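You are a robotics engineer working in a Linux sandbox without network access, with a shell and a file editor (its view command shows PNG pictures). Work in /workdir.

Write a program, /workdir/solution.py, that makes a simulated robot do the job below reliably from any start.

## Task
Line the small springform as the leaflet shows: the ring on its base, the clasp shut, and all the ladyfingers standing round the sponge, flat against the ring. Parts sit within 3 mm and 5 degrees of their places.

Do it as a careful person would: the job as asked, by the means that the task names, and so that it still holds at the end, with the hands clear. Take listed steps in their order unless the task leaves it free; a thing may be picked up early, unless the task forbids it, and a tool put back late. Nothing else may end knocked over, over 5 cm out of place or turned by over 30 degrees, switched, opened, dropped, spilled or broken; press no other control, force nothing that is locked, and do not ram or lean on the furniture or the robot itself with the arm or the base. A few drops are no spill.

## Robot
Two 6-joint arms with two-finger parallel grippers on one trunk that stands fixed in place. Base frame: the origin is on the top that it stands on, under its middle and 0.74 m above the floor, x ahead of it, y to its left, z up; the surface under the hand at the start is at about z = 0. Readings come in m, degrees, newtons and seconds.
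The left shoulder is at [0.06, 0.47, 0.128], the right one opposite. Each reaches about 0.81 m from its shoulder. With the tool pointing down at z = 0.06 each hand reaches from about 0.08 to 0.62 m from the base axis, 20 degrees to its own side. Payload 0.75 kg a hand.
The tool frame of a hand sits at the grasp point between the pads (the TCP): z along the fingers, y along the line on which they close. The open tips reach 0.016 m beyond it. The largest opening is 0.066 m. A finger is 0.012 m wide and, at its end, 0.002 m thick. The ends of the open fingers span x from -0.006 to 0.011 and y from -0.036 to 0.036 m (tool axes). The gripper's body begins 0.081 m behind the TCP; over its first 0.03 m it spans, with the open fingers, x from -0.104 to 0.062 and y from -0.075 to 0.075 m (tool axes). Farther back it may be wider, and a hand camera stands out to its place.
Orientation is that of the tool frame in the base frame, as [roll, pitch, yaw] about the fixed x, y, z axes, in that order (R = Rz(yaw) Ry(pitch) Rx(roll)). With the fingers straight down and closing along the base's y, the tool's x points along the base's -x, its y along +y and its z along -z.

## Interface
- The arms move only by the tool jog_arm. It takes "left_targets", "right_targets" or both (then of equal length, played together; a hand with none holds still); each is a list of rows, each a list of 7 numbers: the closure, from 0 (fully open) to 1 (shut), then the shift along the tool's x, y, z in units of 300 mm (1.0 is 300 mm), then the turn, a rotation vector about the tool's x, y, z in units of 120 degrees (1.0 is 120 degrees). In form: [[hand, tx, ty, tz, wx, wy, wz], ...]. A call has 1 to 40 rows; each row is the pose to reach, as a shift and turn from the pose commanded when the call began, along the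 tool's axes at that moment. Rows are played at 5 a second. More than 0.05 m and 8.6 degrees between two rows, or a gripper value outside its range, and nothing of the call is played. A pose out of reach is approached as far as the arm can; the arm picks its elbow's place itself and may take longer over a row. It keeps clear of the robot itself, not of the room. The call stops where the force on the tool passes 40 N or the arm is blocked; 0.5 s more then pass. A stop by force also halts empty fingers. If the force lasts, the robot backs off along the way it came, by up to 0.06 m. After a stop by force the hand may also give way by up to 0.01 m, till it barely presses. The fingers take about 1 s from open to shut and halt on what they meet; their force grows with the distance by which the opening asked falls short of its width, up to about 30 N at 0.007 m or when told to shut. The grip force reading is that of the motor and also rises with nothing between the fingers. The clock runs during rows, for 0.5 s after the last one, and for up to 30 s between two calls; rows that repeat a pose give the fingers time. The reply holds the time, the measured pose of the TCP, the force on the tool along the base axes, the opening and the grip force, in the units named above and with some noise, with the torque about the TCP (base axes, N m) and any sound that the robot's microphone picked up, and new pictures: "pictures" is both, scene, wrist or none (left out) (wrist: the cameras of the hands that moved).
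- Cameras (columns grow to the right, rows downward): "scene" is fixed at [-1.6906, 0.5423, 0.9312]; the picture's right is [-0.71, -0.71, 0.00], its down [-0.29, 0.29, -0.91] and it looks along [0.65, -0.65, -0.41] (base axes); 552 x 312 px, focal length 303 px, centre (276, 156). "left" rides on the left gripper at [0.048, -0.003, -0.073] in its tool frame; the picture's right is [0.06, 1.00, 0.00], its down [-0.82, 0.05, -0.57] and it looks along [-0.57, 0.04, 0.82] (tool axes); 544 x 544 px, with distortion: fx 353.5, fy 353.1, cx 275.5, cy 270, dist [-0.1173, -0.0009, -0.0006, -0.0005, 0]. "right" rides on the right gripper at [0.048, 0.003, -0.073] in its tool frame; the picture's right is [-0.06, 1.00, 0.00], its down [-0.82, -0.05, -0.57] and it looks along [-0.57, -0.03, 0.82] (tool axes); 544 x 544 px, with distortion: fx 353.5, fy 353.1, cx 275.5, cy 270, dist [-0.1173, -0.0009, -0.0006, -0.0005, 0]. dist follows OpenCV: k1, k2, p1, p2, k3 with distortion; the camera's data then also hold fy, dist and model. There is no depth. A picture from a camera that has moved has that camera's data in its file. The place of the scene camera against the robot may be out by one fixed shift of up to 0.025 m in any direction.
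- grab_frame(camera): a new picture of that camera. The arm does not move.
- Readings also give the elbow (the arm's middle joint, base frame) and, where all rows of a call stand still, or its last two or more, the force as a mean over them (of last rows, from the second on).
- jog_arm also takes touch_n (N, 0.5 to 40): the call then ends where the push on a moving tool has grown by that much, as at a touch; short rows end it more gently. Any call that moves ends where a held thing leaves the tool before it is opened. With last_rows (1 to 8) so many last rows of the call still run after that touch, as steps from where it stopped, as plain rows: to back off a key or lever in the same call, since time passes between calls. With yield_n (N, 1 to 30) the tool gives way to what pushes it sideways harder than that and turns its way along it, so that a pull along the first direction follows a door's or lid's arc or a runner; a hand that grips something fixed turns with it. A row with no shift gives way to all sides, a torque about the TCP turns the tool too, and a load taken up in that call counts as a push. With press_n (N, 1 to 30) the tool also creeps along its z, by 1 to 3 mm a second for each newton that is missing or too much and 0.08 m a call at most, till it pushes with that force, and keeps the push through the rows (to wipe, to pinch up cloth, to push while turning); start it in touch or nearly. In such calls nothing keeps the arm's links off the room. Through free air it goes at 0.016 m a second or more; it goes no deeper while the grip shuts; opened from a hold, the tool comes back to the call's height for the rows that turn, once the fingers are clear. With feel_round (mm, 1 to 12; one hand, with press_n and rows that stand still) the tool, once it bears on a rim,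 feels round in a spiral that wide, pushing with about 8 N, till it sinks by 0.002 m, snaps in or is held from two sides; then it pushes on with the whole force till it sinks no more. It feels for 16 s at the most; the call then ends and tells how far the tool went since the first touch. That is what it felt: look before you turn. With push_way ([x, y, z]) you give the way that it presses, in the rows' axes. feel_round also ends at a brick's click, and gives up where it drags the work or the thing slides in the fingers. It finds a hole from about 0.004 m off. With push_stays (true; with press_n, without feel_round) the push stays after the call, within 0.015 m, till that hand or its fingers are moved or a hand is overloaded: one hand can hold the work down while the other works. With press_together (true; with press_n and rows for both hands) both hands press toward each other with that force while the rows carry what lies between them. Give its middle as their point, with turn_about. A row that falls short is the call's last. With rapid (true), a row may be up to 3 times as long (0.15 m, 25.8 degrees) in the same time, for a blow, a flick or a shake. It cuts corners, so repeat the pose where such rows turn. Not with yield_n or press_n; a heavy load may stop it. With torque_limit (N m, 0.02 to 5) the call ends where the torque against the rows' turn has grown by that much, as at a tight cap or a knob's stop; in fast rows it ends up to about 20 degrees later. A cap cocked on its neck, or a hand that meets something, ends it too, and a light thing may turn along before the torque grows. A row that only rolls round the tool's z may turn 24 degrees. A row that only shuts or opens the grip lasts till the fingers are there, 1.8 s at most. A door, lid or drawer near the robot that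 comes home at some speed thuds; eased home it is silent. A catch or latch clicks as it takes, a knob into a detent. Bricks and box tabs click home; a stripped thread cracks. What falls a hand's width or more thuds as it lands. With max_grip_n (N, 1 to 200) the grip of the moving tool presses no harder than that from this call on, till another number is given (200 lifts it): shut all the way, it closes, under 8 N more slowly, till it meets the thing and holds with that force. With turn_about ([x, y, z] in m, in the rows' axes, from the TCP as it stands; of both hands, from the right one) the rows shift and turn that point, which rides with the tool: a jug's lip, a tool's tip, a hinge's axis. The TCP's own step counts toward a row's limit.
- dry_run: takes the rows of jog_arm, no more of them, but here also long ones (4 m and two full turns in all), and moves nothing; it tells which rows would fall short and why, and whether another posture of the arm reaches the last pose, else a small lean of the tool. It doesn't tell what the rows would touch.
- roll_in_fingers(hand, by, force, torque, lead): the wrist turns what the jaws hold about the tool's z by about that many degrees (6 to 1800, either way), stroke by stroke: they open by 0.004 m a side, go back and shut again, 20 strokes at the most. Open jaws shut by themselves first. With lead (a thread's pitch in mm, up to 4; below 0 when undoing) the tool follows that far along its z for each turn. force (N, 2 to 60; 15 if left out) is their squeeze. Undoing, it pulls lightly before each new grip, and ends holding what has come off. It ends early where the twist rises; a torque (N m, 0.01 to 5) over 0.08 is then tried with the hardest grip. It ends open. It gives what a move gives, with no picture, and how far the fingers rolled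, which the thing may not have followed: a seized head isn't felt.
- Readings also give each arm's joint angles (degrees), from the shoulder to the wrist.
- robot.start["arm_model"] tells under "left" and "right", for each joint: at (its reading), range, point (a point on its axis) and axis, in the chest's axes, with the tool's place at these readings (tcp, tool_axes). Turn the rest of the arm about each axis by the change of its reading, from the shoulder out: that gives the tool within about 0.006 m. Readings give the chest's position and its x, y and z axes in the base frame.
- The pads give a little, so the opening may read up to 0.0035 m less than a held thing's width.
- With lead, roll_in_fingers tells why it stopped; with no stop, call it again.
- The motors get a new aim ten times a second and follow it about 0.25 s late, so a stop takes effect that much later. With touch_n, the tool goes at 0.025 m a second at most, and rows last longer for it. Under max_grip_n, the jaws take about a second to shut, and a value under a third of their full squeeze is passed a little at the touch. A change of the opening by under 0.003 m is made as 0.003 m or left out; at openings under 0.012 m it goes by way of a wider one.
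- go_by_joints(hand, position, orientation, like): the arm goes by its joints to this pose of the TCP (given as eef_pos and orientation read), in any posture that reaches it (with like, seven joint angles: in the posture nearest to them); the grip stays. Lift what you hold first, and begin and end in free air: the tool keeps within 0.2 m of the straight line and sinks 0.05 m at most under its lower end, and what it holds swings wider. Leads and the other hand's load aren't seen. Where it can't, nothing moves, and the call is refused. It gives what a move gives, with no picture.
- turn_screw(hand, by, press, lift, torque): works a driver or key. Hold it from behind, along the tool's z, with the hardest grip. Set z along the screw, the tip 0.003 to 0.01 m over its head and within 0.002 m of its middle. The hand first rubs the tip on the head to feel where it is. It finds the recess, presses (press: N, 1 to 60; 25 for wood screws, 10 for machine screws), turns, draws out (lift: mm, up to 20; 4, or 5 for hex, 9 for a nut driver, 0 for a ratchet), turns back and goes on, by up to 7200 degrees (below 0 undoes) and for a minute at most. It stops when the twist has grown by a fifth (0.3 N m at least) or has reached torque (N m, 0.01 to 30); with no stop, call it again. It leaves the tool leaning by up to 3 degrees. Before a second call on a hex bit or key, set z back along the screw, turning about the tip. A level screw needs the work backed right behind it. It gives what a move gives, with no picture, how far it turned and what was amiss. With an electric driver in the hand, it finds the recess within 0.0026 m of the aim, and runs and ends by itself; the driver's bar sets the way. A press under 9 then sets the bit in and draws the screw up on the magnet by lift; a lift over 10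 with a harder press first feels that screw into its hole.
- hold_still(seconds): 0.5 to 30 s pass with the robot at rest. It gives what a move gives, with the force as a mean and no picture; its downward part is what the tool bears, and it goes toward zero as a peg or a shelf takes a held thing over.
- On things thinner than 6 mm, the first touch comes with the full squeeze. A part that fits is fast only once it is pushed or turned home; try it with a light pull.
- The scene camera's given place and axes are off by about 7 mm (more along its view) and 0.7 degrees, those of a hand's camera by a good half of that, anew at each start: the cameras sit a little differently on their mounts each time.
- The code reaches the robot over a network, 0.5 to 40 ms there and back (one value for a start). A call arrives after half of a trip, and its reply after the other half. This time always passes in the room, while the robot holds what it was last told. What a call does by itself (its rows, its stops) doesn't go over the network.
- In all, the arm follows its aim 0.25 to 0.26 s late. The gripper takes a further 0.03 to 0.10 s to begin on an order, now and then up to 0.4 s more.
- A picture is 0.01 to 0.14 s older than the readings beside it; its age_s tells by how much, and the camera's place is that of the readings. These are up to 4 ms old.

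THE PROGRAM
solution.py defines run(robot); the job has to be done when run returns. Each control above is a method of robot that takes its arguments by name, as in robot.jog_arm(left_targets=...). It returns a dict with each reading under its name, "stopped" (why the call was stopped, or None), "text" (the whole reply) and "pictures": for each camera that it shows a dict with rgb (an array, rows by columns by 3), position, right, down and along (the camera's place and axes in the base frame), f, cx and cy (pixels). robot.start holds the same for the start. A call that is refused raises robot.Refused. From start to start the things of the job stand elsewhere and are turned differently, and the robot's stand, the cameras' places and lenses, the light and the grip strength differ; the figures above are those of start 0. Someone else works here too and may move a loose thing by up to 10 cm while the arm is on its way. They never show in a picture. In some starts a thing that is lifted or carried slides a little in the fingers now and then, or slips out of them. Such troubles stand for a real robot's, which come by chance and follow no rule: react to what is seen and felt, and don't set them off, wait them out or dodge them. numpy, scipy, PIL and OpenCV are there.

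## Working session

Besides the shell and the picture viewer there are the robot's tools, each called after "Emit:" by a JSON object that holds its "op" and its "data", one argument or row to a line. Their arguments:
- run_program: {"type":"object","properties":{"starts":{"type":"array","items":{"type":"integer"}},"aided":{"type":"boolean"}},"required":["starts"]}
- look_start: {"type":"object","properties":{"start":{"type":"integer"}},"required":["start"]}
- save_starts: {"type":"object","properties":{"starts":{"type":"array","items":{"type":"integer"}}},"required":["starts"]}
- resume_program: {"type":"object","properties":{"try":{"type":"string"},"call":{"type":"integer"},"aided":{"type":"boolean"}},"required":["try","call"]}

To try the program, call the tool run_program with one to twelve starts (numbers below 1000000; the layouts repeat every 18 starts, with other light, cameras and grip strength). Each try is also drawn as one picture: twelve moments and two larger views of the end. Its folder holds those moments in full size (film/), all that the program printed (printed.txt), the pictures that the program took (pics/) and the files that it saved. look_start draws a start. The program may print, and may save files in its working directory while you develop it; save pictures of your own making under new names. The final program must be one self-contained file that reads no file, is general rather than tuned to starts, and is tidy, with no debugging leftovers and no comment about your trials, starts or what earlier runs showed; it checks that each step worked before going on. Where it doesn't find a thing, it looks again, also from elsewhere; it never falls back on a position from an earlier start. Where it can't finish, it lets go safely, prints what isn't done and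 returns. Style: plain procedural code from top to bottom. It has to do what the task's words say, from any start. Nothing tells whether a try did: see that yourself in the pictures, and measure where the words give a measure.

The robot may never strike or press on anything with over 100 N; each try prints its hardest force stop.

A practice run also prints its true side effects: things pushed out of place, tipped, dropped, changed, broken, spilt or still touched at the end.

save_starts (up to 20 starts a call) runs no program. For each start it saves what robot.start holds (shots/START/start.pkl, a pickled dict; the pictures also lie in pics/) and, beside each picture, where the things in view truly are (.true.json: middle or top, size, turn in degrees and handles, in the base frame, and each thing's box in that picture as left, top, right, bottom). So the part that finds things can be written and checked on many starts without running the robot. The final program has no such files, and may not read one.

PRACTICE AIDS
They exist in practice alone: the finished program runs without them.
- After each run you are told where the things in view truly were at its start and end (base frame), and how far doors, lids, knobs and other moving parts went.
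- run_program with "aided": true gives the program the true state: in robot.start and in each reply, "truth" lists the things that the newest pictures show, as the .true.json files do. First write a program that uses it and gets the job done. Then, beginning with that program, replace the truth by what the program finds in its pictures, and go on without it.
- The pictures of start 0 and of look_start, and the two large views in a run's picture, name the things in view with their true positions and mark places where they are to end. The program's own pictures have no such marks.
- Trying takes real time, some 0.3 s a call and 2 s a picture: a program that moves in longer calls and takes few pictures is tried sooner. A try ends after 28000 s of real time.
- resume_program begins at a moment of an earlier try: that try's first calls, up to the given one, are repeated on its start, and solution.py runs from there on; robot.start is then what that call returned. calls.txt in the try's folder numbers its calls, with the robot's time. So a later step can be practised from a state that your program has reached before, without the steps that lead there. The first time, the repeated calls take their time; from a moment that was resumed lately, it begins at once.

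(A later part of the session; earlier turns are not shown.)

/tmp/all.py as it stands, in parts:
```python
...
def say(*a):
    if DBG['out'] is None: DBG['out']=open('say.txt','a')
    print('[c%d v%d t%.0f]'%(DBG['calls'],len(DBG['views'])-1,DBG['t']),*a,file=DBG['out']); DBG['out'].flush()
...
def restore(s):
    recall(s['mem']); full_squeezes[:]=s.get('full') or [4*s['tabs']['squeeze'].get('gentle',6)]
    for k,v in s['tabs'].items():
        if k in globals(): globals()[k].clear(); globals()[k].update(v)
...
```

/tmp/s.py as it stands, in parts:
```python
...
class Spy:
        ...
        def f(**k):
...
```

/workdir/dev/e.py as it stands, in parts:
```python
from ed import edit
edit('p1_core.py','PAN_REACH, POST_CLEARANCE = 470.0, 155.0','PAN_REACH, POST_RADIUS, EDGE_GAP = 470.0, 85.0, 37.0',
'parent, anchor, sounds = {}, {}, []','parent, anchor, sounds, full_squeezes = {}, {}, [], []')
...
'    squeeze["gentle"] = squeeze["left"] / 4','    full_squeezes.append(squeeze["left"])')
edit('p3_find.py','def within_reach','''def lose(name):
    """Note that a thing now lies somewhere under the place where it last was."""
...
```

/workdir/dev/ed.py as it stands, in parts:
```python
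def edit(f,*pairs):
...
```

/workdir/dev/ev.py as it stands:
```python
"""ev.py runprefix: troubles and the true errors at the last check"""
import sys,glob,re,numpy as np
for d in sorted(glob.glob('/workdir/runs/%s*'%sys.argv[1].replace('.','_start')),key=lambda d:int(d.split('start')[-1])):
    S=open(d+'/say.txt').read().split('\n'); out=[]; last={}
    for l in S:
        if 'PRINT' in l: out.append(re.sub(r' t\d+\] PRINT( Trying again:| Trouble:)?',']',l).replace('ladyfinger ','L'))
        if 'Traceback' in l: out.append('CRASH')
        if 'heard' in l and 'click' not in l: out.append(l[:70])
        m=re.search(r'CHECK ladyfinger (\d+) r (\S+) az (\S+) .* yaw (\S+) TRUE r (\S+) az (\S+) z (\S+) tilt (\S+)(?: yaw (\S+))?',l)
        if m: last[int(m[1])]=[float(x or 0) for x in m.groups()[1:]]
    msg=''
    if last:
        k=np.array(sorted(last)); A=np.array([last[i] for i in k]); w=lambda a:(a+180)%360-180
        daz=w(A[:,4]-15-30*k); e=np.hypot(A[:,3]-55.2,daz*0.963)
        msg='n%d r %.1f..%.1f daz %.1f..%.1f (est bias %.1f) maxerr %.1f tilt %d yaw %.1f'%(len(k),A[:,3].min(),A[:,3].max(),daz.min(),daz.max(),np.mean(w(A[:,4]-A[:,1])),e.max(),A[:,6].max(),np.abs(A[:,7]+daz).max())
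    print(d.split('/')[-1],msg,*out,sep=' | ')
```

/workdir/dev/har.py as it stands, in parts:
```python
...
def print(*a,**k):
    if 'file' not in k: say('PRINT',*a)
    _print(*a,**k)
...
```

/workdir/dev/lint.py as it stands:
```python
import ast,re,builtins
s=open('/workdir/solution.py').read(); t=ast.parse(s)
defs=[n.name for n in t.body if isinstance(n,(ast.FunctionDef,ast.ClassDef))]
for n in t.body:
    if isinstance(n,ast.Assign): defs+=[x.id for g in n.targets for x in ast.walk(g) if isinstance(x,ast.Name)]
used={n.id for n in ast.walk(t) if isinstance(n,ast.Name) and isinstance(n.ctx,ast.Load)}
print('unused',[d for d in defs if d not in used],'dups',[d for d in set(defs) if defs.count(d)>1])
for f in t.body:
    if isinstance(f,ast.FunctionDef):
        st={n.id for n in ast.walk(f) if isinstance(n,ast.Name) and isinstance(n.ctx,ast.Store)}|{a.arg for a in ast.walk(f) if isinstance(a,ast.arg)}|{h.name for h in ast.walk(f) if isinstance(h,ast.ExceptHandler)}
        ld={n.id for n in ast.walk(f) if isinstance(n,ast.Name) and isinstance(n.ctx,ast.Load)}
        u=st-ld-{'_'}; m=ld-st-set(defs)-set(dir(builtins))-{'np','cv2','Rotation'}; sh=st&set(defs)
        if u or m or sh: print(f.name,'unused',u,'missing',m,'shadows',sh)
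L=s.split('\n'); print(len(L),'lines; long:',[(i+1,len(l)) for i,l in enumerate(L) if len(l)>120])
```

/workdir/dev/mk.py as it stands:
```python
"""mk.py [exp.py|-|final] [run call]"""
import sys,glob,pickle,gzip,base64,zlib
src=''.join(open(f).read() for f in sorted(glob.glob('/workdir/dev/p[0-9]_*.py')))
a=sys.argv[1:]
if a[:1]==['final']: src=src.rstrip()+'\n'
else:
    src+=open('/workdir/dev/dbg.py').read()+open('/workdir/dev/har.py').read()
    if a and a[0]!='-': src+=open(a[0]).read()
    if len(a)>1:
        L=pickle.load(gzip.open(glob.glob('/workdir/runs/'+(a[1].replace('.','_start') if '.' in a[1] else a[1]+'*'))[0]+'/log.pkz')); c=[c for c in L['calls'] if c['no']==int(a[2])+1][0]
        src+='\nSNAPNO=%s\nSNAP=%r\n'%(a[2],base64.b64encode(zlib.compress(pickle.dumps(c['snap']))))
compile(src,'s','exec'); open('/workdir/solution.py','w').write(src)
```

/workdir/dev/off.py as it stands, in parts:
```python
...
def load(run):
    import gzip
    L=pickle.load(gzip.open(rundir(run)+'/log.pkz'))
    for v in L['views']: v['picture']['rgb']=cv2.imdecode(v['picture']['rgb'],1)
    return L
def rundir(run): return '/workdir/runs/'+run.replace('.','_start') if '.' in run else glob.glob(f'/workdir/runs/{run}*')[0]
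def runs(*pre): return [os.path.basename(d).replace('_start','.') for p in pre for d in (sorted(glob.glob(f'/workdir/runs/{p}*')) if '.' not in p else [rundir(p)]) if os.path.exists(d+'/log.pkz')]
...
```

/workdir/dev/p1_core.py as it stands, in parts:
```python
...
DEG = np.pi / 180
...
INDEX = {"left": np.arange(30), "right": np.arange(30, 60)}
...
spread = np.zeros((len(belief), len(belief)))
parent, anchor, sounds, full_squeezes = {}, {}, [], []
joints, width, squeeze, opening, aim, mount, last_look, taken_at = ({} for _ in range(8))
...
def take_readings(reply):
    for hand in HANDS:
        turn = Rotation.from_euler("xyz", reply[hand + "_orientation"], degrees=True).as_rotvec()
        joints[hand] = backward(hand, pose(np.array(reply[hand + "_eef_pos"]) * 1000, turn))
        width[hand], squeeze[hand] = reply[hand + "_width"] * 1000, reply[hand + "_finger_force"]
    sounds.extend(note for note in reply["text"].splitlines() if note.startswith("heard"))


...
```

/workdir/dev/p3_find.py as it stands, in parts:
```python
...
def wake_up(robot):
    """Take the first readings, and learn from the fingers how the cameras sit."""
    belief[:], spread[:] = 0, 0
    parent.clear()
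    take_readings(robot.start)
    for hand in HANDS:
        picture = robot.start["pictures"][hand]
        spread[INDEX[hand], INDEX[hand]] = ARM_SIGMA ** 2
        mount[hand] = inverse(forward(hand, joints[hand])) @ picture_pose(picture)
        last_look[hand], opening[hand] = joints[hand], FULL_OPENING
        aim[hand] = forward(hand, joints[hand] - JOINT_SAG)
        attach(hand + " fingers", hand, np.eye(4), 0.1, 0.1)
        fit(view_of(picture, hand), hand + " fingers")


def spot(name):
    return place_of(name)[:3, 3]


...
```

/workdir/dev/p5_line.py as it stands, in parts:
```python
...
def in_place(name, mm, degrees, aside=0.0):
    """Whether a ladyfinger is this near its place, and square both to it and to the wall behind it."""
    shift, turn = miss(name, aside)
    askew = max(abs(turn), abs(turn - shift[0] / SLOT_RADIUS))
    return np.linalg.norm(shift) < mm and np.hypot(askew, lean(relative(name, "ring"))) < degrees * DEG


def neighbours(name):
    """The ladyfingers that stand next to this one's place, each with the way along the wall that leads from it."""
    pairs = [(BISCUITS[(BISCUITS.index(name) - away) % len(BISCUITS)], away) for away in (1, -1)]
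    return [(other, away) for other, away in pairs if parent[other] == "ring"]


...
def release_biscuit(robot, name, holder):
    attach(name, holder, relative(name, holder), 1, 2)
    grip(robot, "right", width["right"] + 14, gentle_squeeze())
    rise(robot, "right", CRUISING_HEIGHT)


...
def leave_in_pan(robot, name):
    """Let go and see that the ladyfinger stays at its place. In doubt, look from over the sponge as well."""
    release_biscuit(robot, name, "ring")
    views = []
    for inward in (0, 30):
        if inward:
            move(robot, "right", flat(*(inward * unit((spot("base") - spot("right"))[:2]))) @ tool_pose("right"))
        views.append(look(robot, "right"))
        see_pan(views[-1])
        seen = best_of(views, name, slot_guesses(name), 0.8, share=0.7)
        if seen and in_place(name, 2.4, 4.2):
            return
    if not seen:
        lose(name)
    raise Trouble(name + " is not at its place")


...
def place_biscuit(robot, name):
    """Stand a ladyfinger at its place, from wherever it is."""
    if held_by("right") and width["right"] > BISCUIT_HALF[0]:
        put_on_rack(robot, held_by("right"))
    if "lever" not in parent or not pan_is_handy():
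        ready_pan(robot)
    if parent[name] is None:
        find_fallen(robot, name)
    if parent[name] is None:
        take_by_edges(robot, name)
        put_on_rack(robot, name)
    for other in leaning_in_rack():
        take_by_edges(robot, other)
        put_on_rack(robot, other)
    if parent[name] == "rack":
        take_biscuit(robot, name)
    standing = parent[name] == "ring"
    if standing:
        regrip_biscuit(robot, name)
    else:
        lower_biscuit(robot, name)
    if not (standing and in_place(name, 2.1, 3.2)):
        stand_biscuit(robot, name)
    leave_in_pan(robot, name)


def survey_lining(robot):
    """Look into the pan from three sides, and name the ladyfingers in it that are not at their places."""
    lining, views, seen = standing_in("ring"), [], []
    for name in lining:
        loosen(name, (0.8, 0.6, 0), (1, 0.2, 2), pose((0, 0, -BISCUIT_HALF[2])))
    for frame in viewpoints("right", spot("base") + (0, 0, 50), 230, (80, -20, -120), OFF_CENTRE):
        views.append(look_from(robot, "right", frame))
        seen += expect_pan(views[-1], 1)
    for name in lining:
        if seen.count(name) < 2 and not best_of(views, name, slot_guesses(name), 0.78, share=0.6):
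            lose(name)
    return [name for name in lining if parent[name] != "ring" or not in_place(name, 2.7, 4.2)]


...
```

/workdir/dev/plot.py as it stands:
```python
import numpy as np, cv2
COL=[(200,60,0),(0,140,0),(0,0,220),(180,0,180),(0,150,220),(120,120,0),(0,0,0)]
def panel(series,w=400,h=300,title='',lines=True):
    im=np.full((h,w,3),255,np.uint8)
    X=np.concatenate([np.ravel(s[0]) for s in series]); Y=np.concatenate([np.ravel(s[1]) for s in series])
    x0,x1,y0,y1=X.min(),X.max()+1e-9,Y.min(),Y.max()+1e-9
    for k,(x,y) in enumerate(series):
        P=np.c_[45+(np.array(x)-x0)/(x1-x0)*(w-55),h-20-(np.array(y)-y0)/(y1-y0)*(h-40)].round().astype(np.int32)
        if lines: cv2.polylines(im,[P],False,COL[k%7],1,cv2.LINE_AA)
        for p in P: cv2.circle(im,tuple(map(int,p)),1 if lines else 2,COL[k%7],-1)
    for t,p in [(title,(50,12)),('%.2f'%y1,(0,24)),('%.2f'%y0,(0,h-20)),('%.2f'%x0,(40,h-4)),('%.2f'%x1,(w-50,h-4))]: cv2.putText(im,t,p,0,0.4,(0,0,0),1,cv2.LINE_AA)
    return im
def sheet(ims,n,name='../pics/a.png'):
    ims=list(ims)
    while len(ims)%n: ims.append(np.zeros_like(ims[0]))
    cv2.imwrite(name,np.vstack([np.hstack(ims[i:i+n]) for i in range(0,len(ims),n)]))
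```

```bash
cd /workdir/dev && cat > t_yaw.py <<'EOF'
exec(open('/workdir/dev/off.py').read())
import gzip,re
for run in runs('034','035','036','037','041'):
    L=pickle.load(gzip.open(rundir(run)+'/log.pkz')); V=L['views']
    iv=[i for i,v in enumerate(V) if v['hand']=='right' and any(f['name']=='lever' and f['ok'] for f in v['fits'])]
    if not iv: continue
    T=[]
    for v in V[iv[0]:]:
        t={x['name']:x for x in v['truth'] or []}
        if 'small pan ring' in t and 'small pan base' in t: T.append(np.r_[t['small pan ring']['yaw'],(np.array(t['small pan ring']['centre'])-t['small pan base']['centre'])[:2]*1e3])
    restore(V[min(iv[-1]+1,len(V)-1)]['snap']); d=(spot('ring')-spot('base'))[:2]; sd=np.sqrt(np.diag(spread)[INDEX['ring']])
    b=[(float(m[2])-float(m[1])+180)%360-180 for m in re.finditer(r'CHECK .*? az (\S+) .* TRUE r \S+ az (\S+) z 49',open(rundir(run)+'/say.txt').read())]
    print(run,len(iv),'true first',T[0].round(),'last',T[-1].round(),'est off',d.round(1),'sd %.2f %.2f'%(sd[0],sd[5]/DEG),'bias first %.1f last %.1f'%(np.median(b[:4]),np.median(b[-12:])))
EOF
python3 t_yaw.py
```

```text
034.47 3 true first [-136.    0.    0.] last [-135.    1.    2.] est off [-0.7 -0.9] sd 0.11 1.68 bias first 0.6 last -0.6
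034.48 3 true first [-141.   -1.    0.] last [-141.   -1.    0.] est off [-1.1 -0.5] sd 0.10 1.68 bias first 0.3 last 0.9
034.49 3 true first [-116.   -1.   -1.] last [-116.   -1.   -1.] est off [-0.3 -0.8] sd 0.12 1.65 bias first -0.4 last 1.0
034.50 3 true first [-139.   -2.    0.] last [-139.   -1.    1.] est off [-1.3 -0.8] sd 0.10 1.66 bias first -0.1 last 0.2
034.51 3 true first [-128.   -1.    0.] last [-128.   -1.    0.] est off [-1.  -0.6] sd 0.12 1.67 bias first 0.1 last 0.6
034.52 3 true first [-127.    0.   -1.] last [-127.    0.    1.] est off [ 0.1 -1.3] sd 0.12 1.68 bias first 0.5 last 1.0
034.53 3 true first [-124.   -2.    0.] last [-124.   -1.    0.] est off [-0.9 -1. ] sd 0.10 1.65 bias first 0.4 last 0.8
034.54 3 true first [-128.   -1.   -1.] last [-128.    0.    1.] est off [-0.8 -0.9] sd 0.09 1.65 bias first 0.6 last 0.9
035.43 3 true first [-120.   -1.   -1.] last [-120.   -1.    1.] est off [-0.9 -1.2] sd 0.10 1.67 bias first -0.1 last -0.3
035.44 3 true first [-118.   -1.    0.] last [-118.    0.    0.] est off [-1.2 -0.6] sd 0.11 1.96 bias first 1.9 last 1.5
035.45 3 true first [-115.   -1.    0.] last [-115.    0.    2.] est off [-1.  -0.3] sd 0.11 1.67 bias first 2.2 last 1.9
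035.46 3 true first [-126.   -1.   -1.] last [-125.    0.    1.] est off [-1.  -1.1] sd 0.10 1.67 bias first 0.5 last -0.8
036.56 8 true first [-130.   -1.    0.] last [-130.    0.    1.] est off [ 0.2 -0. ] sd 0.12 1.38 bias first 0.0 last -0.3
036.57 8 true first [-125.   -1.    0.] last [-125.    0.    1.] est off [-0.1 -0.3] sd 0.10 1.37 bias first 0.7 last 0.4
036.58 7 true first [-116.   -1.   -1.] last [-115.    0.    0.] est off [-0.1 -0.2] sd 0.11 1.35 bias first 0.2 last -0.7
037.55 3 true first [-132.   -1.    0.] last [-132.    0.    1.] est off [-1.  -0.9] sd 0.12 1.66 bias first -0.1 last 0.0
037.59 3 true first [-164.   -1.    0.] last [-164.    0.    1.] est off [-1.  -0.1] sd 0.10 1.63 bias first -0.1 last 0.1
037.60 3 true first [-115.   -1.    0.] last [-115.   -1.    0.] est off [-0.7 -0.9] sd 0.11 1.71 bias first -0.5 last -0.4
037.61 3 true first [-122.   -1.   -1.] last [-122.    0.    0.] est off [-0.9 -1.1] sd 0.11 1.64 bias first -0.5 last -0.2
037.62 3 true first [-130.   -1.   -1.] last [-130.    0.    0.] est off [-0.8 -0.7] sd 0.10 1.64 bias first 0.4 last 0.9
037.63 3 true first [-123.   -1.    0.] last [-123.    0.    0.] est off [-1.  -0.5] sd 0.10 1.64 bias first 0.5 last 0.5
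041.64 3 true first [-146.    0.   -1.] last [-146.   -1.    0.] est off [-0.5 -1.2] sd 0.11 1.64 bias first 0.4 last 0.3
041.65 3 true first [-123.    0.   -1.] last [-123.   -1.    1.] est off [-0.3 -1.2] sd 0.12 1.69 bias first 0.0 last 0.2
041.66 3 true first [-139.   -2.    0.] last [-138.   -1.    1.] est off [-1.3  0.2] sd 0.13 1.65 bias first 0.7 last -0.1
041.67 3 true first [-125.    0.   -1.] last [-125.    0.   -1.] est off [-0.3 -1. ] sd 0.11 1.68 bias first -0.0 last -0.2
```

```bash
cd /workdir/dev && cat crop.py | head -12; for r in 035_start44 035_start45 035_start43; do echo $r; grep -E "fit (lever|ring) " ../runs/$r/say.txt | tail -7 | cut -c1-120; done; grep -n "CLASP_PIVOT =" ../runs/035_start44/solution.py ../runs/034_start48/solution.py
```

```text
"""crop.py ncols size run:i[:name] ..."""
exec(open('/workdir/dev/off.py').read())
ims=[]; S=int(sys.argv[2]); Ls={}
for a in sys.argv[3:]:
    run,i,*nm=a.split(':'); L=Ls.setdefault(run,None) or load(run); Ls[run]=L; r=L['views'][int(i)]
    F=[f for f in r['fits'] if 'p' in f and (nm[0] if nm else 'lady') in f['name']]
    P=np.vstack([f['p'] for f in F]); c=(P.min(0)+P.max(0))/2; s=max(np.ptp(P,axis=0).max()*0.62,30); k=S/2/s
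    M=np.array([[k,0,S/2-k*c[0]],[0,k,S/2-k*c[1]]]); im=cv2.warpAffine(r['picture']['rgb'][:,:,::-1],M,(S,S),flags=cv2.INTER_CUBIC)
    im=(255*(im/255)**0.7).astype(np.uint8)
    for f in F:
        for p,g in zip(f['p'],f['good']): cv2.circle(im,tuple(int(round(x)) for x in M@np.r_[p,1]),1,(0,255,0) if g else (0,0,255),-1)
    cv2.putText(im,a,(3,S-5),0,0.45,(0,255,255)); ims.append(im)
035_start44
[c175 v57 t239]   fit ring OK n135 q0.87 chi3 d0.6 (0.6 -1.2 3.5 yaw -26.4 lean 0.0) base
[c175 v57 t239]   fit lever OK n32 q1.00 chi2 d0.3 (12.0 -68.7 28.0 yaw -179.8 lean 0.0) ring
[c177 v58 t243]   fit ring OK n141 q0.96 chi8 d0.7 (0.5 -1.2 3.5 yaw -26.3 lean 0.0) base
[c177 v58 t243]   fit lever OK n29 q1.00 chi5 d0.8 (12.0 -68.7 28.0 yaw -179.8 lean 0.0) ring
[c191 v61 t261]   fit ring OK n152 q0.93 chi3 d0.3 (0.7 -1.0 3.5 yaw -26.4 lean 0.0) base
[c193 v62 t265]   fit ring OK n101 q0.98 chi14 d0.5 (0.8 -1.0 3.4 yaw -26.3 lean 0.0) base
[c195 v63 t270]   fit ring OK n86 q0.95 chi8 d1.1 (0.8 -1.0 3.5 yaw -26.3 lean 0.0) base
035_start45
[c134 v43 t172]   fit ring OK n134 q0.98 chi10 d0.8 (0.3 -1.1 3.8 yaw -27.0 lean 0.0) base
[c134 v43 t172]   fit lever OK n32 q1.00 chi1 d0.2 (12.0 -68.5 28.0 yaw 179.7 lean 0.0) ring
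[c136 v44 t176]   fit ring OK n140 q0.99 chi6 d0.6 (0.2 -1.0 3.8 yaw -27.0 lean 0.0) base
[c136 v44 t176]   fit lever OK n30 q1.00 chi0 d0.2 (12.0 -68.5 28.0 yaw 179.7 lean 0.0) ring
[c150 v47 t193]   fit ring OK n100 q0.93 chi4 d1.1 (0.2 -0.9 3.8 yaw -27.0 lean 0.0) base
[c152 v48 t197]   fit ring OK n158 q0.93 chi25 d1.6 (0.3 -0.9 3.7 yaw -27.0 lean 0.1) base
[c154 v49 t202]   fit ring OK n76 q0.88 chi6 d0.2 (0.3 -0.9 3.6 yaw -27.0 lean 0.1) base
035_start43
[c114 v35 t151]   fit ring OK n158 q0.99 chi6 d1.1 (1.1 -0.9 3.2 yaw -37.4 lean 0.0) base
[c114 v35 t151]   fit ring OK n164 q0.99 chi1 d0.3 (1.0 -0.9 3.2 yaw -42.4 lean 0.0) base
[c114 v35 t151]   fit lever OK n32 q0.91 chi0 d0.2 (12.0 -68.6 28.0 yaw 180.0 lean 0.0) ring
[c116 v36 t155]   fit ring OK n145 q0.97 chi19 d1.0 (1.0 -1.1 3.4 yaw -42.1 lean 0.0) base
[c116 v36 t155]   fit lever OK n29 q0.79 chi0 d0.3 (12.0 -68.5 28.0 yaw 179.9 lean 0.0) ring
[c118 v37 t157]   fit ring OK n150 q0.99 chi10 d0.8 (1.0 -1.1 3.5 yaw -42.0 lean 0.0) base
[c118 v37 t157]   fit lever OK n28 q0.86 chi1 d0.2 (12.0 -68.5 28.0 yaw 179.9 lean 0.0) ring
../runs/035_start44/solution.py:32:CLASP_PIVOT = (12.0, -68.6, 28.0)
../runs/034_start48/solution.py:32:CLASP_PIVOT = (12.0, -68.6, 28.0)
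```

```bash
cd /workdir/dev && cp /workdir/solution.py old/final_v1.py && cat > /tmp/e1.py <<'EOF'
exec(open('/workdir/dev/ed.py').read())
edit('p1_core.py','parent, anchor, sounds, full_squeezes = {}, {}, [], []','parent, anchor, sounds, full_squeezes, set_down = {}, {}, [], [], []')
edit('p3_find.py','''    parent.clear()
    take_readings(robot.start)''','''    for record in (parent, taken_at, sounds, full_squeezes, set_down):
        record.clear()
    take_readings(robot.start)''')
edit('p5_line.py','''def neighbours(name):''','''def sits_well(name, grace=0.0):
    """Whether a ladyfinger stands at its place with a margin for the errors of sight.
    The more often it has been set down, the less margin is asked of it."""
    allowance = min(0.25 * set_down.count(name), 1.0) + grace
    return in_place(name, 1.5 + allowance, 3.0 + allowance)


def neighbours(name):''',
'''    release_biscuit(robot, name, "ring")
''','''    release_biscuit(robot, name, "ring")
    set_down.append(name)
''','if seen and in_place(name, 2.4, 4.2):','if seen and sits_well(name):',
'(standing and in_place(name, 2.1, 3.2))','(standing and sits_well(name, -0.3))',
'not in_place(name, 2.7, 4.2)]','not sits_well(name, 0.2)]')
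EOF
python3 /tmp/e1.py && python3 mk.py final && python3 lint.py && python3 mk.py -
```

```text
unused ['run'] dups []
search unused {'score'} missing set() shadows set()
1633 lines; long: []
```

Emit:
{"op": "run_program", "data": {
  "starts": [68,69,70,71,72,73,74,75],
  "aided": true
}}

```text
start 68: the program ran to its end; ended at 485 s after 381 calls; force stops 0; side effects: none; picture: runs/044_start68/film.png
truly, at the start (base frame, m): small pan base middle [0.291, 0.027, 0.015], turned 145.0 degrees; small pan ring middle [0.223, 0.345, 0.026], turned -74.0 degrees; ladyfinger middle [0.437, -0.281, 0.052], turned -154.0 degrees; ladyfinger middle [0.421, -0.248, 0.052], turned -154.0 degrees; ladyfinger middle [0.406, -0.216, 0.052], turned -154.0 degrees; ladyfinger middle [0.39, -0.184, 0.052], turned -154.0 degrees; ladyfinger middle [0.374, -0.151, 0.052], turned -154.0 degrees; ladyfinger middle [0.358, -0.119, 0.052], turned -154.0 degrees; ladyfinger middle [0.387, -0.305, 0.052], turned -154.0 degrees; ladyfinger middle [0.371, -0.273, 0.052], turned -154.0 degrees; ladyfinger middle [0.355, -0.241, 0.052], turned -154.0 degrees; ladyfinger middle [0.339, -0.208, 0.052], turned -154.0 degrees; ladyfinger middle [0.324, -0.176, 0.052], turned -154.0 degrees; ladyfinger middle [0.308, -0.144, 0.052], turned -154.0 degrees; biscuit rack middle [0.373, -0.212, 0.015], turned -64.0 degrees; striped tea towel middle [0.37, -0.43, 0.023], its own corners [[0.37, -0.462, 0.001], [0.48, -0.37, 0.009], [0.367, -0.375, 0.039], [0.214, -0.519, 0.001]], 21% lying open
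truly, at the end (base frame, m): small pan base middle [0.184, -0.07, 0.015], turned 153.0 degrees; small pan ring middle [0.183, -0.069, 0.029], turned -148.0 degrees; ladyfinger middle [0.146, -0.109, 0.049], turned 138.0 degrees; ladyfinger middle [0.132, -0.085, 0.049], turned 107.0 degrees; ladyfinger middle [0.129, -0.058, 0.049], turned -104.0 degrees; ladyfinger middle [0.144, -0.033, 0.049], turned -134.0 degrees; ladyfinger middle [0.168, -0.017, 0.049], turned -163.0 degrees; ladyfinger middle [0.197, -0.016, 0.049], turned 166.0 degrees; ladyfinger middle [0.222, -0.029, 0.049], turned 136.0 degrees; ladyfinger middle [0.237, -0.054, 0.049], turned 106.0 degrees; ladyfinger middle [0.237, -0.083, 0.049], turned -103.0 degrees; ladyfinger middle [0.224, -0.107, 0.049], turned -133.0 degrees; ladyfinger middle [0.2, -0.122, 0.049], turned -164.0 degrees; ladyfinger middle [0.172, -0.124, 0.049], turned 167.0 degrees; small pan clasp middle [0.157, -0.003, 0.031], turned to 0.0 degrees (shut 0.0, open 90.0); biscuit rack middle [0.365, -0.217, 0.015], turned -65.0 degrees
truly, parts that move: small pan clasp turns from 0 (shut) to 90 (open) degrees: 90 at the start, -0 to 90 on the way, 0 at the end
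The springform is lined.

start 69: the program ran to its end; ended at 466 s after 387 calls; force stops 0; side effects: none; picture: runs/044_start69/film.png
truly, at the start (base frame, m): small pan base middle [0.318, 0.032, 0.015], turned -147.0 degrees; small pan ring middle [0.272, 0.42, 0.026], turned -170.0 degrees; ladyfinger middle [0.342, -0.31, 0.052], turned 174.0 degrees; ladyfinger middle [0.346, -0.274, 0.052], turned 174.0 degrees; ladyfinger middle [0.35, -0.239, 0.052], turned 174.0 degrees; ladyfinger middle [0.353, -0.203, 0.052], turned 174.0 degrees; ladyfinger middle [0.357, -0.167, 0.052], turned 174.0 degrees; ladyfinger middle [0.361, -0.131, 0.052], turned 174.0 degrees; ladyfinger middle [0.286, -0.304, 0.052], turned 174.0 degrees; ladyfinger middle [0.29, -0.268, 0.052], turned 174.0 degrees; ladyfinger middle [0.294, -0.233, 0.052], turned 174.0 degrees; ladyfinger middle [0.298, -0.197, 0.052], turned 174.0 degrees; ladyfinger middle [0.301, -0.161, 0.052], turned 174.0 degrees; ladyfinger middle [0.305, -0.125, 0.052], turned 174.0 degrees; springform leaflet middle [0.576, 0.073, 0.133], turned -87.0 degrees; biscuit rack middle [0.324, -0.218, 0.015], turned -96.0 degrees
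truly, at the end (base frame, m): small pan base middle [0.181, -0.072, 0.015], turned -140.0 degrees; small pan ring middle [0.181, -0.071, 0.029], turned -121.0 degrees; ladyfinger middle [0.166, -0.125, 0.049], turned 162.0 degrees; ladyfinger middle [0.141, -0.109, 0.049], turned 132.0 degrees; ladyfinger middle [0.128, -0.085, 0.049], turned 102.0 degrees; ladyfinger middle [0.129, -0.056, 0.049], turned -107.0 degrees; ladyfinger middle [0.143, -0.034, 0.049], turned -138.0 degrees; ladyfinger middle [0.169, -0.019, 0.049], turned -167.0 degrees; ladyfinger middle [0.197, -0.019, 0.049], turned 162.0 degrees; ladyfinger middle [0.221, -0.034, 0.049], turned 133.0 degrees; ladyfinger middle [0.235, -0.06, 0.049], turned 103.0 degrees; ladyfinger middle [0.233, -0.088, 0.049], turned -108.0 degrees; ladyfinger middle [0.219, -0.111, 0.049], turned -137.0 degrees; ladyfinger middle [0.194, -0.126, 0.049], turned -166.0 degrees; small pan clasp middle [0.128, -0.024, 0.031], turned to 0.0 degrees (shut 0.0, open 90.0); biscuit rack middle [0.321, -0.222, 0.015], turned -96.0 degrees
truly, parts that move: small pan clasp turns from 0 (shut) to 90 (open) degrees: 90 at the start, -0 to 90 on the way, 0 at the end
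Trouble: ladyfinger 2 is not at its place
The springform is lined.

start 70: the program ran to its end; ended at 486 s after 396 calls; force stops 0; side effects: none; picture: runs/044_start70/film.png
truly, at the start (base frame, m): small pan base middle [0.29, 0.042, 0.015], turned -177.0 degrees; small pan ring middle [0.306, 0.253, 0.026], turned -46.0 degrees; ladyfinger middle [0.402, -0.403, 0.052], turned -168.0 degrees; ladyfinger middle [0.395, -0.368, 0.052], turned -168.0 degrees; ladyfinger middle [0.388, -0.333, 0.052], turned -168.0 degrees; ladyfinger middle [0.38, -0.298, 0.052], turned -168.0 degrees; ladyfinger middle [0.373, -0.262, 0.052], turned -168.0 degrees; ladyfinger middle [0.366, -0.227, 0.052], turned -168.0 degrees; ladyfinger middle [0.347, -0.415, 0.052], turned -168.0 degrees; ladyfinger middle [0.34, -0.379, 0.052], turned -168.0 degrees; ladyfinger middle [0.333, -0.344, 0.052], turned -168.0 degrees; ladyfinger middle [0.325, -0.309, 0.052], turned -168.0 degrees; ladyfinger middle [0.318, -0.274, 0.052], turned -168.0 degrees; ladyfinger middle [0.311, -0.238, 0.052], turned -168.0 degrees; biscuit rack middle [0.357, -0.321, 0.015], turned -78.0 degrees; striped tea towel middle [0.37, -0.53, 0.023], its own corners [[0.37, -0.562, 0.001], [0.48, -0.47, 0.009], [0.367, -0.475, 0.039], [0.214, -0.619, 0.001]], 21% lying open
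truly, at the end (base frame, m): small pan base middle [0.21, -0.078, 0.015], turned -174.0 degrees; small pan ring middle [0.209, -0.077, 0.029], turned -134.0 degrees; ladyfinger middle [0.184, -0.126, 0.049], turned 152.0 degrees; ladyfinger middle [0.164, -0.106, 0.049], turned 120.0 degrees; ladyfinger middle [0.155, -0.079, 0.049], turned -89.0 degrees; ladyfinger middle [0.163, -0.052, 0.049], turned -120.0 degrees; ladyfinger middle [0.182, -0.031, 0.049], turned -149.0 degrees; ladyfinger middle [0.21, -0.022, 0.049], turned -179.0 degrees; ladyfinger middle [0.237, -0.031, 0.049], turned 150.0 degrees; ladyfinger middle [0.258, -0.051, 0.049], turned 122.0 degrees; ladyfinger middle [0.265, -0.077, 0.049], turned -89.0 degrees; ladyfinger middle [0.258, -0.104, 0.049], turned -120.0 degrees; ladyfinger middle [0.238, -0.125, 0.049], turned -150.0 degrees; ladyfinger middle [0.212, -0.133, 0.049], turned -179.0 degrees; small pan clasp middle [0.168, -0.019, 0.031], turned to 0.0 degrees (shut 0.0, open 90.0); biscuit rack middle [0.353, -0.322, 0.015], turned -78.0 degrees
truly, parts that move: small pan clasp turns from 0 (shut) to 90 (open) degrees: 90 at the start, -0 to 90 on the way, 0 at the end; cream bakery box right lid wing turns from 90 (shut) to 0 (open) degrees: 0 at the start, 0 to 0 on the way, 0 at the end; cream bakery box lid turns from 90 (shut) to 0 (open) degrees: 0 at the start, 0 to 0 on the way, 0 at the end; cream bakery box back wall turns from 90 (shut) to 0 (open) degrees: -0 at the start, -0 to -0 on the way, -0 at the end; cream bakery box right side turns from 90 (shut) to 0 (open) degrees: 0 at the start, 0 to 0 on the way, 0 at the end; cream bakery box front wall turns from 90 (shut) to 0 (open) degrees: -0 at the start, -0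 to -0 on the way, -0 at the end; cream bakery box right front ear turns from 90 (shut) to 0 (open) degrees: -0 at the start, -0 to -0 on the way, -0 at the end
Trouble: ladyfinger 7 is not at its place
The springform is lined.

start 71: the program ran to its end; ended at 542 s after 457 calls; force stops 0; side effects: none; picture: runs/044_start71/film.png
truly, at the start (base frame, m): small pan base middle [0.348, 0.061, 0.015], turned 143.0 degrees; small pan ring middle [0.324, 0.339, 0.026], turned -127.0 degrees; ladyfinger middle [0.308, -0.292, 0.052], turned 167.0 degrees; ladyfinger middle [0.316, -0.257, 0.052], turned 167.0 degrees; ladyfinger middle [0.324, -0.222, 0.052], turned 167.0 degrees; ladyfinger middle [0.332, -0.187, 0.052], turned 167.0 degrees; ladyfinger middle [0.34, -0.152, 0.052], turned 167.0 degrees; ladyfinger middle [0.348, -0.117, 0.052], turned 167.0 degrees; ladyfinger middle [0.253, -0.28, 0.052], turned 167.0 degrees; ladyfinger middle [0.261, -0.244, 0.052], turned 167.0 degrees; ladyfinger middle [0.269, -0.209, 0.052], turned 167.0 degrees; ladyfinger middle [0.278, -0.174, 0.052], turned 167.0 degrees; ladyfinger middle [0.286, -0.139, 0.052], turned 167.0 degrees; ladyfinger middle [0.294, -0.104, 0.052], turned 167.0 degrees; biscuit rack middle [0.301, -0.198, 0.015], turned -103.0 degrees; striped tea towel middle [0.37, -0.43, 0.023], its own corners [[0.37, -0.462, 0.001], [0.48, -0.37, 0.009], [0.367, -0.375, 0.039], [0.214, -0.519, 0.001]], 21% lying open
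truly, at the end (base frame, m): small pan base middle [0.163, -0.078, 0.015], turned 147.0 degrees; small pan ring middle [0.163, -0.077, 0.029], turned -134.0 degrees; ladyfinger middle [0.135, -0.125, 0.049], turned 150.0 degrees; ladyfinger middle [0.115, -0.106, 0.049], turned 120.0 degrees; ladyfinger middle [0.108, -0.078, 0.049], turned -90.0 degrees; ladyfinger middle [0.115, -0.051, 0.049], turned -121.0 degrees; ladyfinger middle [0.135, -0.03, 0.049], turned -150.0 degrees; ladyfinger middle [0.163, -0.022, 0.049], turned 180.0 degrees; ladyfinger middle [0.19, -0.03, 0.049], turned 150.0 degrees; ladyfinger middle [0.209, -0.05, 0.049], turned 120.0 degrees; ladyfinger middle [0.218, -0.078, 0.049], turned -90.0 degrees; ladyfinger middle [0.209, -0.106, 0.049], turned -122.0 degrees; ladyfinger middle [0.191, -0.126, 0.049], turned -150.0 degrees; ladyfinger middle [0.164, -0.133, 0.049], turned -180.0 degrees; small pan clasp middle [0.122, -0.019, 0.031], turned to 0.0 degrees (shut 0.0, open 90.0); biscuit rack middle [0.295, -0.208, 0.015], turned -103.0 degrees
truly, parts that move: small pan clasp turns from 0 (shut) to 90 (open) degrees: 90 at the start, -0 to 90 on the way, 0 at the end; cream bakery box right lid wing turns from 90 (shut) to 0 (open) degrees: 0 at the start, 0 to 0 on the way, 0 at the end; cream bakery box lid flap turns from 90 (shut) to 0 (open) degrees: 0 at the start, 0 to 0 on the way, 0 at the end; cream bakery box lid turns from 90 (shut) to 0 (open) degrees: 0 at the start, 0 to 0 on the way, 0 at the end; cream bakery box right back ear turns from 90 (shut) to 0 (open) degrees: 0 at the start, 0 to 0 on the way, 0 at the end; cream bakery box back wall turns from 90 (shut) to 0 (open) degrees: -0 at the start, -0 to -0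 on the way, -0 at the end; cream bakery box left lid wing turns from 90 (shut) to 0 (open) degrees: 0 at the start, 0 to 0 on the way, 0 at the end; cream bakery box right side turns from 90 (shut) to 0 (open) degrees: 0 at the start, 0 to 0 on the way, 0 at the end
Trouble: ladyfinger 3 is not at its place
Trouble: ladyfinger 4 is not at its place
Trouble: ladyfinger 4 is not at its place
The springform is lined.

start 72: the program ran to its end; ended at 471 s after 372 calls; force stops 0; side effects: none; picture: runs/044_start72/film.png
truly, at the start (base frame, m): small pan base middle [0.344, 0.09, 0.015], turned -75.0 degrees; small pan ring middle [0.309, 0.411, 0.026], turned -70.0 degrees; ladyfinger middle [0.356, -0.295, 0.052], turned -180.0 degrees; ladyfinger middle [0.356, -0.259, 0.052], turned -180.0 degrees; ladyfinger middle [0.356, -0.223, 0.052], turned -180.0 degrees; ladyfinger middle [0.356, -0.187, 0.052], turned -180.0 degrees; ladyfinger middle [0.356, -0.151, 0.052], turned -180.0 degrees; ladyfinger middle [0.356, -0.115, 0.052], turned -180.0 degrees; ladyfinger middle [0.3, -0.295, 0.052], turned -180.0 degrees; ladyfinger middle [0.3, -0.259, 0.052], turned -180.0 degrees; ladyfinger middle [0.3, -0.223, 0.052], turned -180.0 degrees; ladyfinger middle [0.3, -0.187, 0.052], turned -180.0 degrees; ladyfinger middle [0.3, -0.151, 0.052], turned -180.0 degrees; ladyfinger middle [0.3, -0.115, 0.052], turned -180.0 degrees; striped tea towel middle [0.37, -0.43, 0.023], its own corners [[0.37, -0.462, 0.001], [0.48, -0.37, 0.009], [0.367, -0.375, 0.039], [0.214, -0.519, 0.001]], 21% lying open; springform leaflet middle [0.562, 0.089, 0.133], turned -90.0 degrees
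truly, at the end (base frame, m): small pan base middle [0.163, -0.087, 0.015], turned -71.0 degrees; small pan ring middle [0.163, -0.086, 0.029], turned -120.0 degrees; ladyfinger middle [0.149, -0.14, 0.049], turned 165.0 degrees; ladyfinger middle [0.125, -0.127, 0.049], turned 135.0 degrees; ladyfinger middle [0.11, -0.102, 0.049], turned 105.0 degrees; ladyfinger middle [0.109, -0.073, 0.049], turned -106.0 degrees; ladyfinger middle [0.124, -0.048, 0.049], turned -135.0 degrees; ladyfinger middle [0.149, -0.033, 0.049], turned -166.0 degrees; ladyfinger middle [0.178, -0.033, 0.049], turned 165.0 degrees; ladyfinger middle [0.202, -0.049, 0.049], turned 134.0 degrees; ladyfinger middle [0.216, -0.074, 0.049], turned 105.0 degrees; ladyfinger middle [0.216, -0.102, 0.049], turned -106.0 degrees; ladyfinger middle [0.202, -0.126, 0.049], turned -135.0 degrees; ladyfinger middle [0.177, -0.14, 0.049], turned -165.0 degrees; small pan clasp middle [0.109, -0.04, 0.031], turned to 0.0 degrees (shut 0.0, open 90.0); biscuit rack middle [0.323, -0.21, 0.015], turned -90.0 degrees
truly, parts that move: small pan clasp turns from 0 (shut) to 90 (open) degrees: 90 at the start, -0 to 90 on the way, 0 at the end; cream bakery box right side turns from 90 (shut) to 0 (open) degrees: 0 at the start, 0 to 0 on the way, 0 at the end
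The springform is lined.

start 73: the program ran to its end; ended at 505 s after 405 calls; force stops 0; side effects: none; picture: runs/044_start73/film.png
truly, at the start (base frame, m): small pan base middle [0.268, -0.04, 0.015], turned -171.0 degrees; small pan ring middle [0.251, 0.347, 0.026], turned -60.0 degrees; ladyfinger middle [0.324, -0.356, 0.052], turned 169.0 degrees; ladyfinger middle [0.331, -0.321, 0.052], turned 169.0 degrees; ladyfinger middle [0.338, -0.286, 0.052], turned 169.0 degrees; ladyfinger middle [0.344, -0.25, 0.052], turned 169.0 degrees; ladyfinger middle [0.351, -0.215, 0.052], turned 169.0 degrees; ladyfinger middle [0.358, -0.179, 0.052], turned 169.0 degrees; ladyfinger middle [0.269, -0.346, 0.052], turned 169.0 degrees; ladyfinger middle [0.276, -0.31, 0.052], turned 169.0 degrees; ladyfinger middle [0.283, -0.275, 0.052], turned 169.0 degrees; ladyfinger middle [0.289, -0.24, 0.052], turned 169.0 degrees; ladyfinger middle [0.296, -0.204, 0.052], turned 169.0 degrees; ladyfinger middle [0.303, -0.169, 0.052], turned 169.0 degrees; striped tea towel middle [0.37, -0.48, 0.023], its own corners [[0.37, -0.512, 0.001], [0.48, -0.42, 0.009], [0.367, -0.425, 0.039], [0.214, -0.569, 0.001]], 21% lying open; biscuit rack middle [0.313, -0.263, 0.015], turned -101.0 degrees
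truly, at the end (base frame, m): small pan base middle [0.198, -0.081, 0.015], turned -171.0 degrees; small pan ring middle [0.198, -0.08, 0.029], turned -134.0 degrees; ladyfinger middle [0.173, -0.129, 0.049], turned 151.0 degrees; ladyfinger middle [0.15, -0.108, 0.049], turned 121.0 degrees; ladyfinger middle [0.144, -0.082, 0.049], turned -88.0 degrees; ladyfinger middle [0.15, -0.055, 0.049], turned -120.0 degrees; ladyfinger middle [0.169, -0.034, 0.049], turned -149.0 degrees; ladyfinger middle [0.197, -0.025, 0.049], turned -179.0 degrees; ladyfinger middle [0.224, -0.033, 0.049], turned 150.0 degrees; ladyfinger middle [0.245, -0.054, 0.049], turned 120.0 degrees; ladyfinger middle [0.252, -0.082, 0.049], turned -89.0 degrees; ladyfinger middle [0.245, -0.108, 0.049], turned -120.0 degrees; ladyfinger middle [0.226, -0.128, 0.049], turned -150.0 degrees; ladyfinger middle [0.198, -0.136, 0.049], turned -178.0 degrees; small pan clasp middle [0.157, -0.022, 0.031], turned to 0.0 degrees (shut 0.0, open 90.0); biscuit rack middle [0.31, -0.267, 0.015], turned -101.0 degrees
truly, parts that move: small pan clasp turns from 0 (shut) to 90 (open) degrees: 90 at the start, -0 to 90 on the way, 0 at the end; cream bakery box lid turns from 90 (shut) to 0 (open) degrees: 0 at the start, 0 to 0 on the way, 0 at the end; cream bakery box right lid wing turns from 90 (shut) to 0 (open) degrees: 0 at the start, 0 to 0 on the way, 0 at the end; cream bakery box right side turns from 90 (shut) to 0 (open) degrees: 0 at the start, 0 to 0 on the way, 0 at the end
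Trouble: ladyfinger 7 is not at its place
The springform is lined.

start 74: the program ran to its end; ended at 476 s after 381 calls; force stops 0; side effects: none; picture: runs/044_start74/film.png
truly, at the start (base frame, m): small pan base middle [0.329, 0.025, 0.015], turned 135.0 degrees; small pan ring middle [0.371, 0.248, 0.026], turned -91.0 degrees; ladyfinger middle [0.407, -0.296, 0.052], turned -167.0 degrees; ladyfinger middle [0.399, -0.261, 0.052], turned -167.0 degrees; ladyfinger middle [0.391, -0.226, 0.052], turned -167.0 degrees; ladyfinger middle [0.383, -0.191, 0.052], turned -167.0 degrees; ladyfinger middle [0.376, -0.156, 0.052], turned -167.0 degrees; ladyfinger middle [0.368, -0.121, 0.052], turned -167.0 degrees; ladyfinger middle [0.352, -0.308, 0.052], turned -167.0 degrees; ladyfinger middle [0.344, -0.273, 0.052], turned -167.0 degrees; ladyfinger middle [0.336, -0.238, 0.052], turned -167.0 degrees; ladyfinger middle [0.329, -0.203, 0.052], turned -167.0 degrees; ladyfinger middle [0.321, -0.168, 0.052], turned -167.0 degrees; ladyfinger middle [0.313, -0.133, 0.052], turned -167.0 degrees; striped tea towel middle [0.37, -0.43, 0.023], its own corners [[0.37, -0.462, 0.001], [0.48, -0.37, 0.009], [0.367, -0.375, 0.039], [0.214, -0.519, 0.001]], 21% lying open; biscuit rack middle [0.36, -0.215, 0.015], turned -77.0 degrees
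truly, at the end (base frame, m): small pan base middle [0.185, -0.067, 0.015], turned 139.0 degrees; small pan ring middle [0.185, -0.067, 0.029], turned -127.0 degrees; ladyfinger middle [0.163, -0.118, 0.049], turned 158.0 degrees; ladyfinger middle [0.142, -0.1, 0.049], turned 128.0 degrees; ladyfinger middle [0.13, -0.076, 0.049], turned -84.0 degrees; ladyfinger middle [0.135, -0.047, 0.049], turned -113.0 degrees; ladyfinger middle [0.151, -0.023, 0.049], turned -142.0 degrees; ladyfinger middle [0.178, -0.012, 0.049], turned -172.0 degrees; ladyfinger middle [0.206, -0.017, 0.049], turned 156.0 degrees; ladyfinger middle [0.228, -0.034, 0.049], turned 126.0 degrees; ladyfinger middle [0.24, -0.06, 0.049], turned -82.0 degrees; ladyfinger middle [0.236, -0.088, 0.049], turned -112.0 degrees; ladyfinger middle [0.219, -0.11, 0.049], turned -142.0 degrees; ladyfinger middle [0.193, -0.122, 0.049], turned -172.0 degrees; small pan clasp middle [0.137, -0.014, 0.031], turned to 0.0 degrees (shut 0.0, open 90.0); biscuit rack middle [0.357, -0.218, 0.015], turned -77.0 degrees
truly, parts that move: small pan clasp turns from 0 (shut) to 90 (open) degrees: 90 at the start, -0 to 90 on the way, 0 at the end; cream bakery box lid flap turns from 90 (shut) to 0 (open) degrees: 0 at the start, 0 to 0 on the way, 0 at the end; cream bakery box lid turns from 90 (shut) to 0 (open) degrees: 0 at the start, 0 to 0 on the way, 0 at the end; cream bakery box right lid wing turns from 90 (shut) to 0 (open) degrees: 0 at the start, 0 to 0 on the way, 0 at the end; cream bakery box back wall turns from 90 (shut) to 0 (open) degrees: -0 at the start, -0 to -0 on the way, -0 at the end; cream bakery box right side turns from 90 (shut) to 0 (open) degrees: 0 at the start, 0 to 0 on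 the way, 0 at the end
The springform is lined.

start 75: the program ran to its end; ended at 542 s after 440 calls; force stops 0; side effects: none; picture: runs/044_start75/film.png
truly, at the start (base frame, m): small pan base middle [0.336, 0.051, 0.015], turned 41.0 degrees; small pan ring middle [0.41, 0.354, 0.026], turned -72.0 degrees; ladyfinger middle [0.355, -0.304, 0.052], turned -178.0 degrees; ladyfinger middle [0.353, -0.268, 0.052], turned -178.0 degrees; ladyfinger middle [0.352, -0.232, 0.052], turned -178.0 degrees; ladyfinger middle [0.35, -0.196, 0.052], turned -178.0 degrees; ladyfinger middle [0.349, -0.16, 0.052], turned -178.0 degrees; ladyfinger middle [0.347, -0.124, 0.052], turned -178.0 degrees; ladyfinger middle [0.299, -0.306, 0.052], turned -178.0 degrees; ladyfinger middle [0.297, -0.27, 0.052], turned -178.0 degrees; ladyfinger middle [0.296, -0.234, 0.052], turned -178.0 degrees; ladyfinger middle [0.294, -0.198, 0.052], turned -178.0 degrees; ladyfinger middle [0.293, -0.162, 0.052], turned -178.0 degrees; ladyfinger middle [0.291, -0.126, 0.052], turned -178.0 degrees; biscuit rack middle [0.323, -0.215, 0.015], turned -88.0 degrees; small pan clasp middle [0.326, 0.313, 0.028], turned to 90.0 degrees (shut 0.0, open 90.0)
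truly, at the end (base frame, m): small pan base middle [0.165, -0.078, 0.015], turned 45.0 degrees; small pan ring middle [0.164, -0.079, 0.029], turned -125.0 degrees; ladyfinger middle [0.147, -0.129, 0.049], turned 159.0 degrees; ladyfinger middle [0.123, -0.113, 0.049], turned 128.0 degrees; ladyfinger middle [0.11, -0.087, 0.049], turned -81.0 degrees; ladyfinger middle [0.114, -0.059, 0.049], turned -111.0 degrees; ladyfinger middle [0.13, -0.036, 0.049], turned -140.0 degrees; ladyfinger middle [0.156, -0.024, 0.049], turned -171.0 degrees; ladyfinger middle [0.184, -0.027, 0.049], turned 159.0 degrees; ladyfinger middle [0.208, -0.045, 0.049], turned 130.0 degrees; ladyfinger middle [0.219, -0.07, 0.049], turned -82.0 degrees; ladyfinger middle [0.217, -0.098, 0.049], turned -110.0 degrees; ladyfinger middle [0.2, -0.122, 0.049], turned -141.0 degrees; ladyfinger middle [0.174, -0.133, 0.049], turned -171.0 degrees; small pan clasp middle [0.114, -0.028, 0.031], turned to 0.0 degrees (shut 0.0, open 90.0); biscuit rack middle [0.311, -0.228, 0.015], turned -87.0 degrees
truly, parts that move: small pan clasp turns from 0 (shut) to 90 (open) degrees: 90 at the start, -0 to 90 on the way, 0 at the end
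Trouble: ladyfinger 8 is not at its place
Trouble: ladyfinger 12 is not at its place
The springform is lined.
```

```bash
cd /workdir/dev && python3 mk.py final && python3 ev.py 044 | cut -c1-330; python3 st.py 044 | tail -5
```

```text
044_start68 | n12 r 54.1..56.3 daz -1.3..0.7 (est bias -0.2) maxerr 1.4 tilt 0 yaw 1.0 | [c381 v135] The springform is lined.
044_start69 | n12 r 53.7..55.5 daz -1.5..1.0 (est bias -0.4) maxerr 1.8 tilt 0 yaw 2.0 | [c137 v47] L2 is not at its place | [c387 v140] The springform is lined.
044_start70 | n12 r 53.7..56.0 daz -1.6..1.1 (est bias -0.1) maxerr 1.5 tilt 0 yaw 1.0 | [c253 v90] L7 is not at its place | [c396 v142] The springform is lined.
044_start71 | n12 r 53.9..56.0 daz -2.3..0.3 (est bias -0.5) maxerr 2.6 tilt 0 yaw 3.0 | [c178 v58] L3 is not at its place | [c224 v74] L4 is not at its place | [c243 v79] L4 is not at its place | [c457 v158] The springform is lined.
044_start72 | n12 r 54.5..56.0 daz -1.2..1.5 (est bias 0.1) maxerr 1.4 tilt 0 yaw 1.0 | [c372 v132] The springform is lined.
044_start73 | n12 r 54.0..56.0 daz -2.1..1.5 (est bias -0.2) maxerr 2.4 tilt 0 yaw 1.0 | [c268 v96] L7 is not at its place | [c405 v146] The springform is lined.
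044_start74 | n12 r 53.9..55.7 daz -1.3..1.3 (est bias -0.1) maxerr 1.3 tilt 0 yaw 2.0 | [c381 v134] The springform is lined.
044_start75 | n12 r 54.1..56.2 daz -2.5..0.6 (est bias -0.3) maxerr 2.6 tilt 0 yaw 2.0 | [c288 v103] L8 is not at its place | [c404 v144] L12 is not at its place | [c440 v156] The springform is lined.
t bias by run [-0.4 -0.5 -0.1  0.1 -0.2 -0.1 -0.2 -0.2]
est mm > [(1.5, 0.38), (1.7, 0.12), (1.9, 0.12), (2.1, 0.0), (2.3, 0.0)]
est deg > [(2.5, 0.75), (3, 0.25), (3.3, 0.25), (3.6, 0.0), (4, 0.0)]
true max [ 1.3  1.4  1.4  1.5  1.8  2.3  2.6  2.6]
yaw max [ 1.  1.  1.  1.  2.  2.  2.  3.]
```

```bash
cd /workdir/dev && python3 mk.py final && python3 lint.py && cp /workdir/solution.py old/final_v2.py && grep -cE "truth|DBG|pickle" /workdir/solution.py
```

```text
unused ['run'] dups []
search unused {'score'} missing set() shadows set()
1633 lines; long: []
0
```

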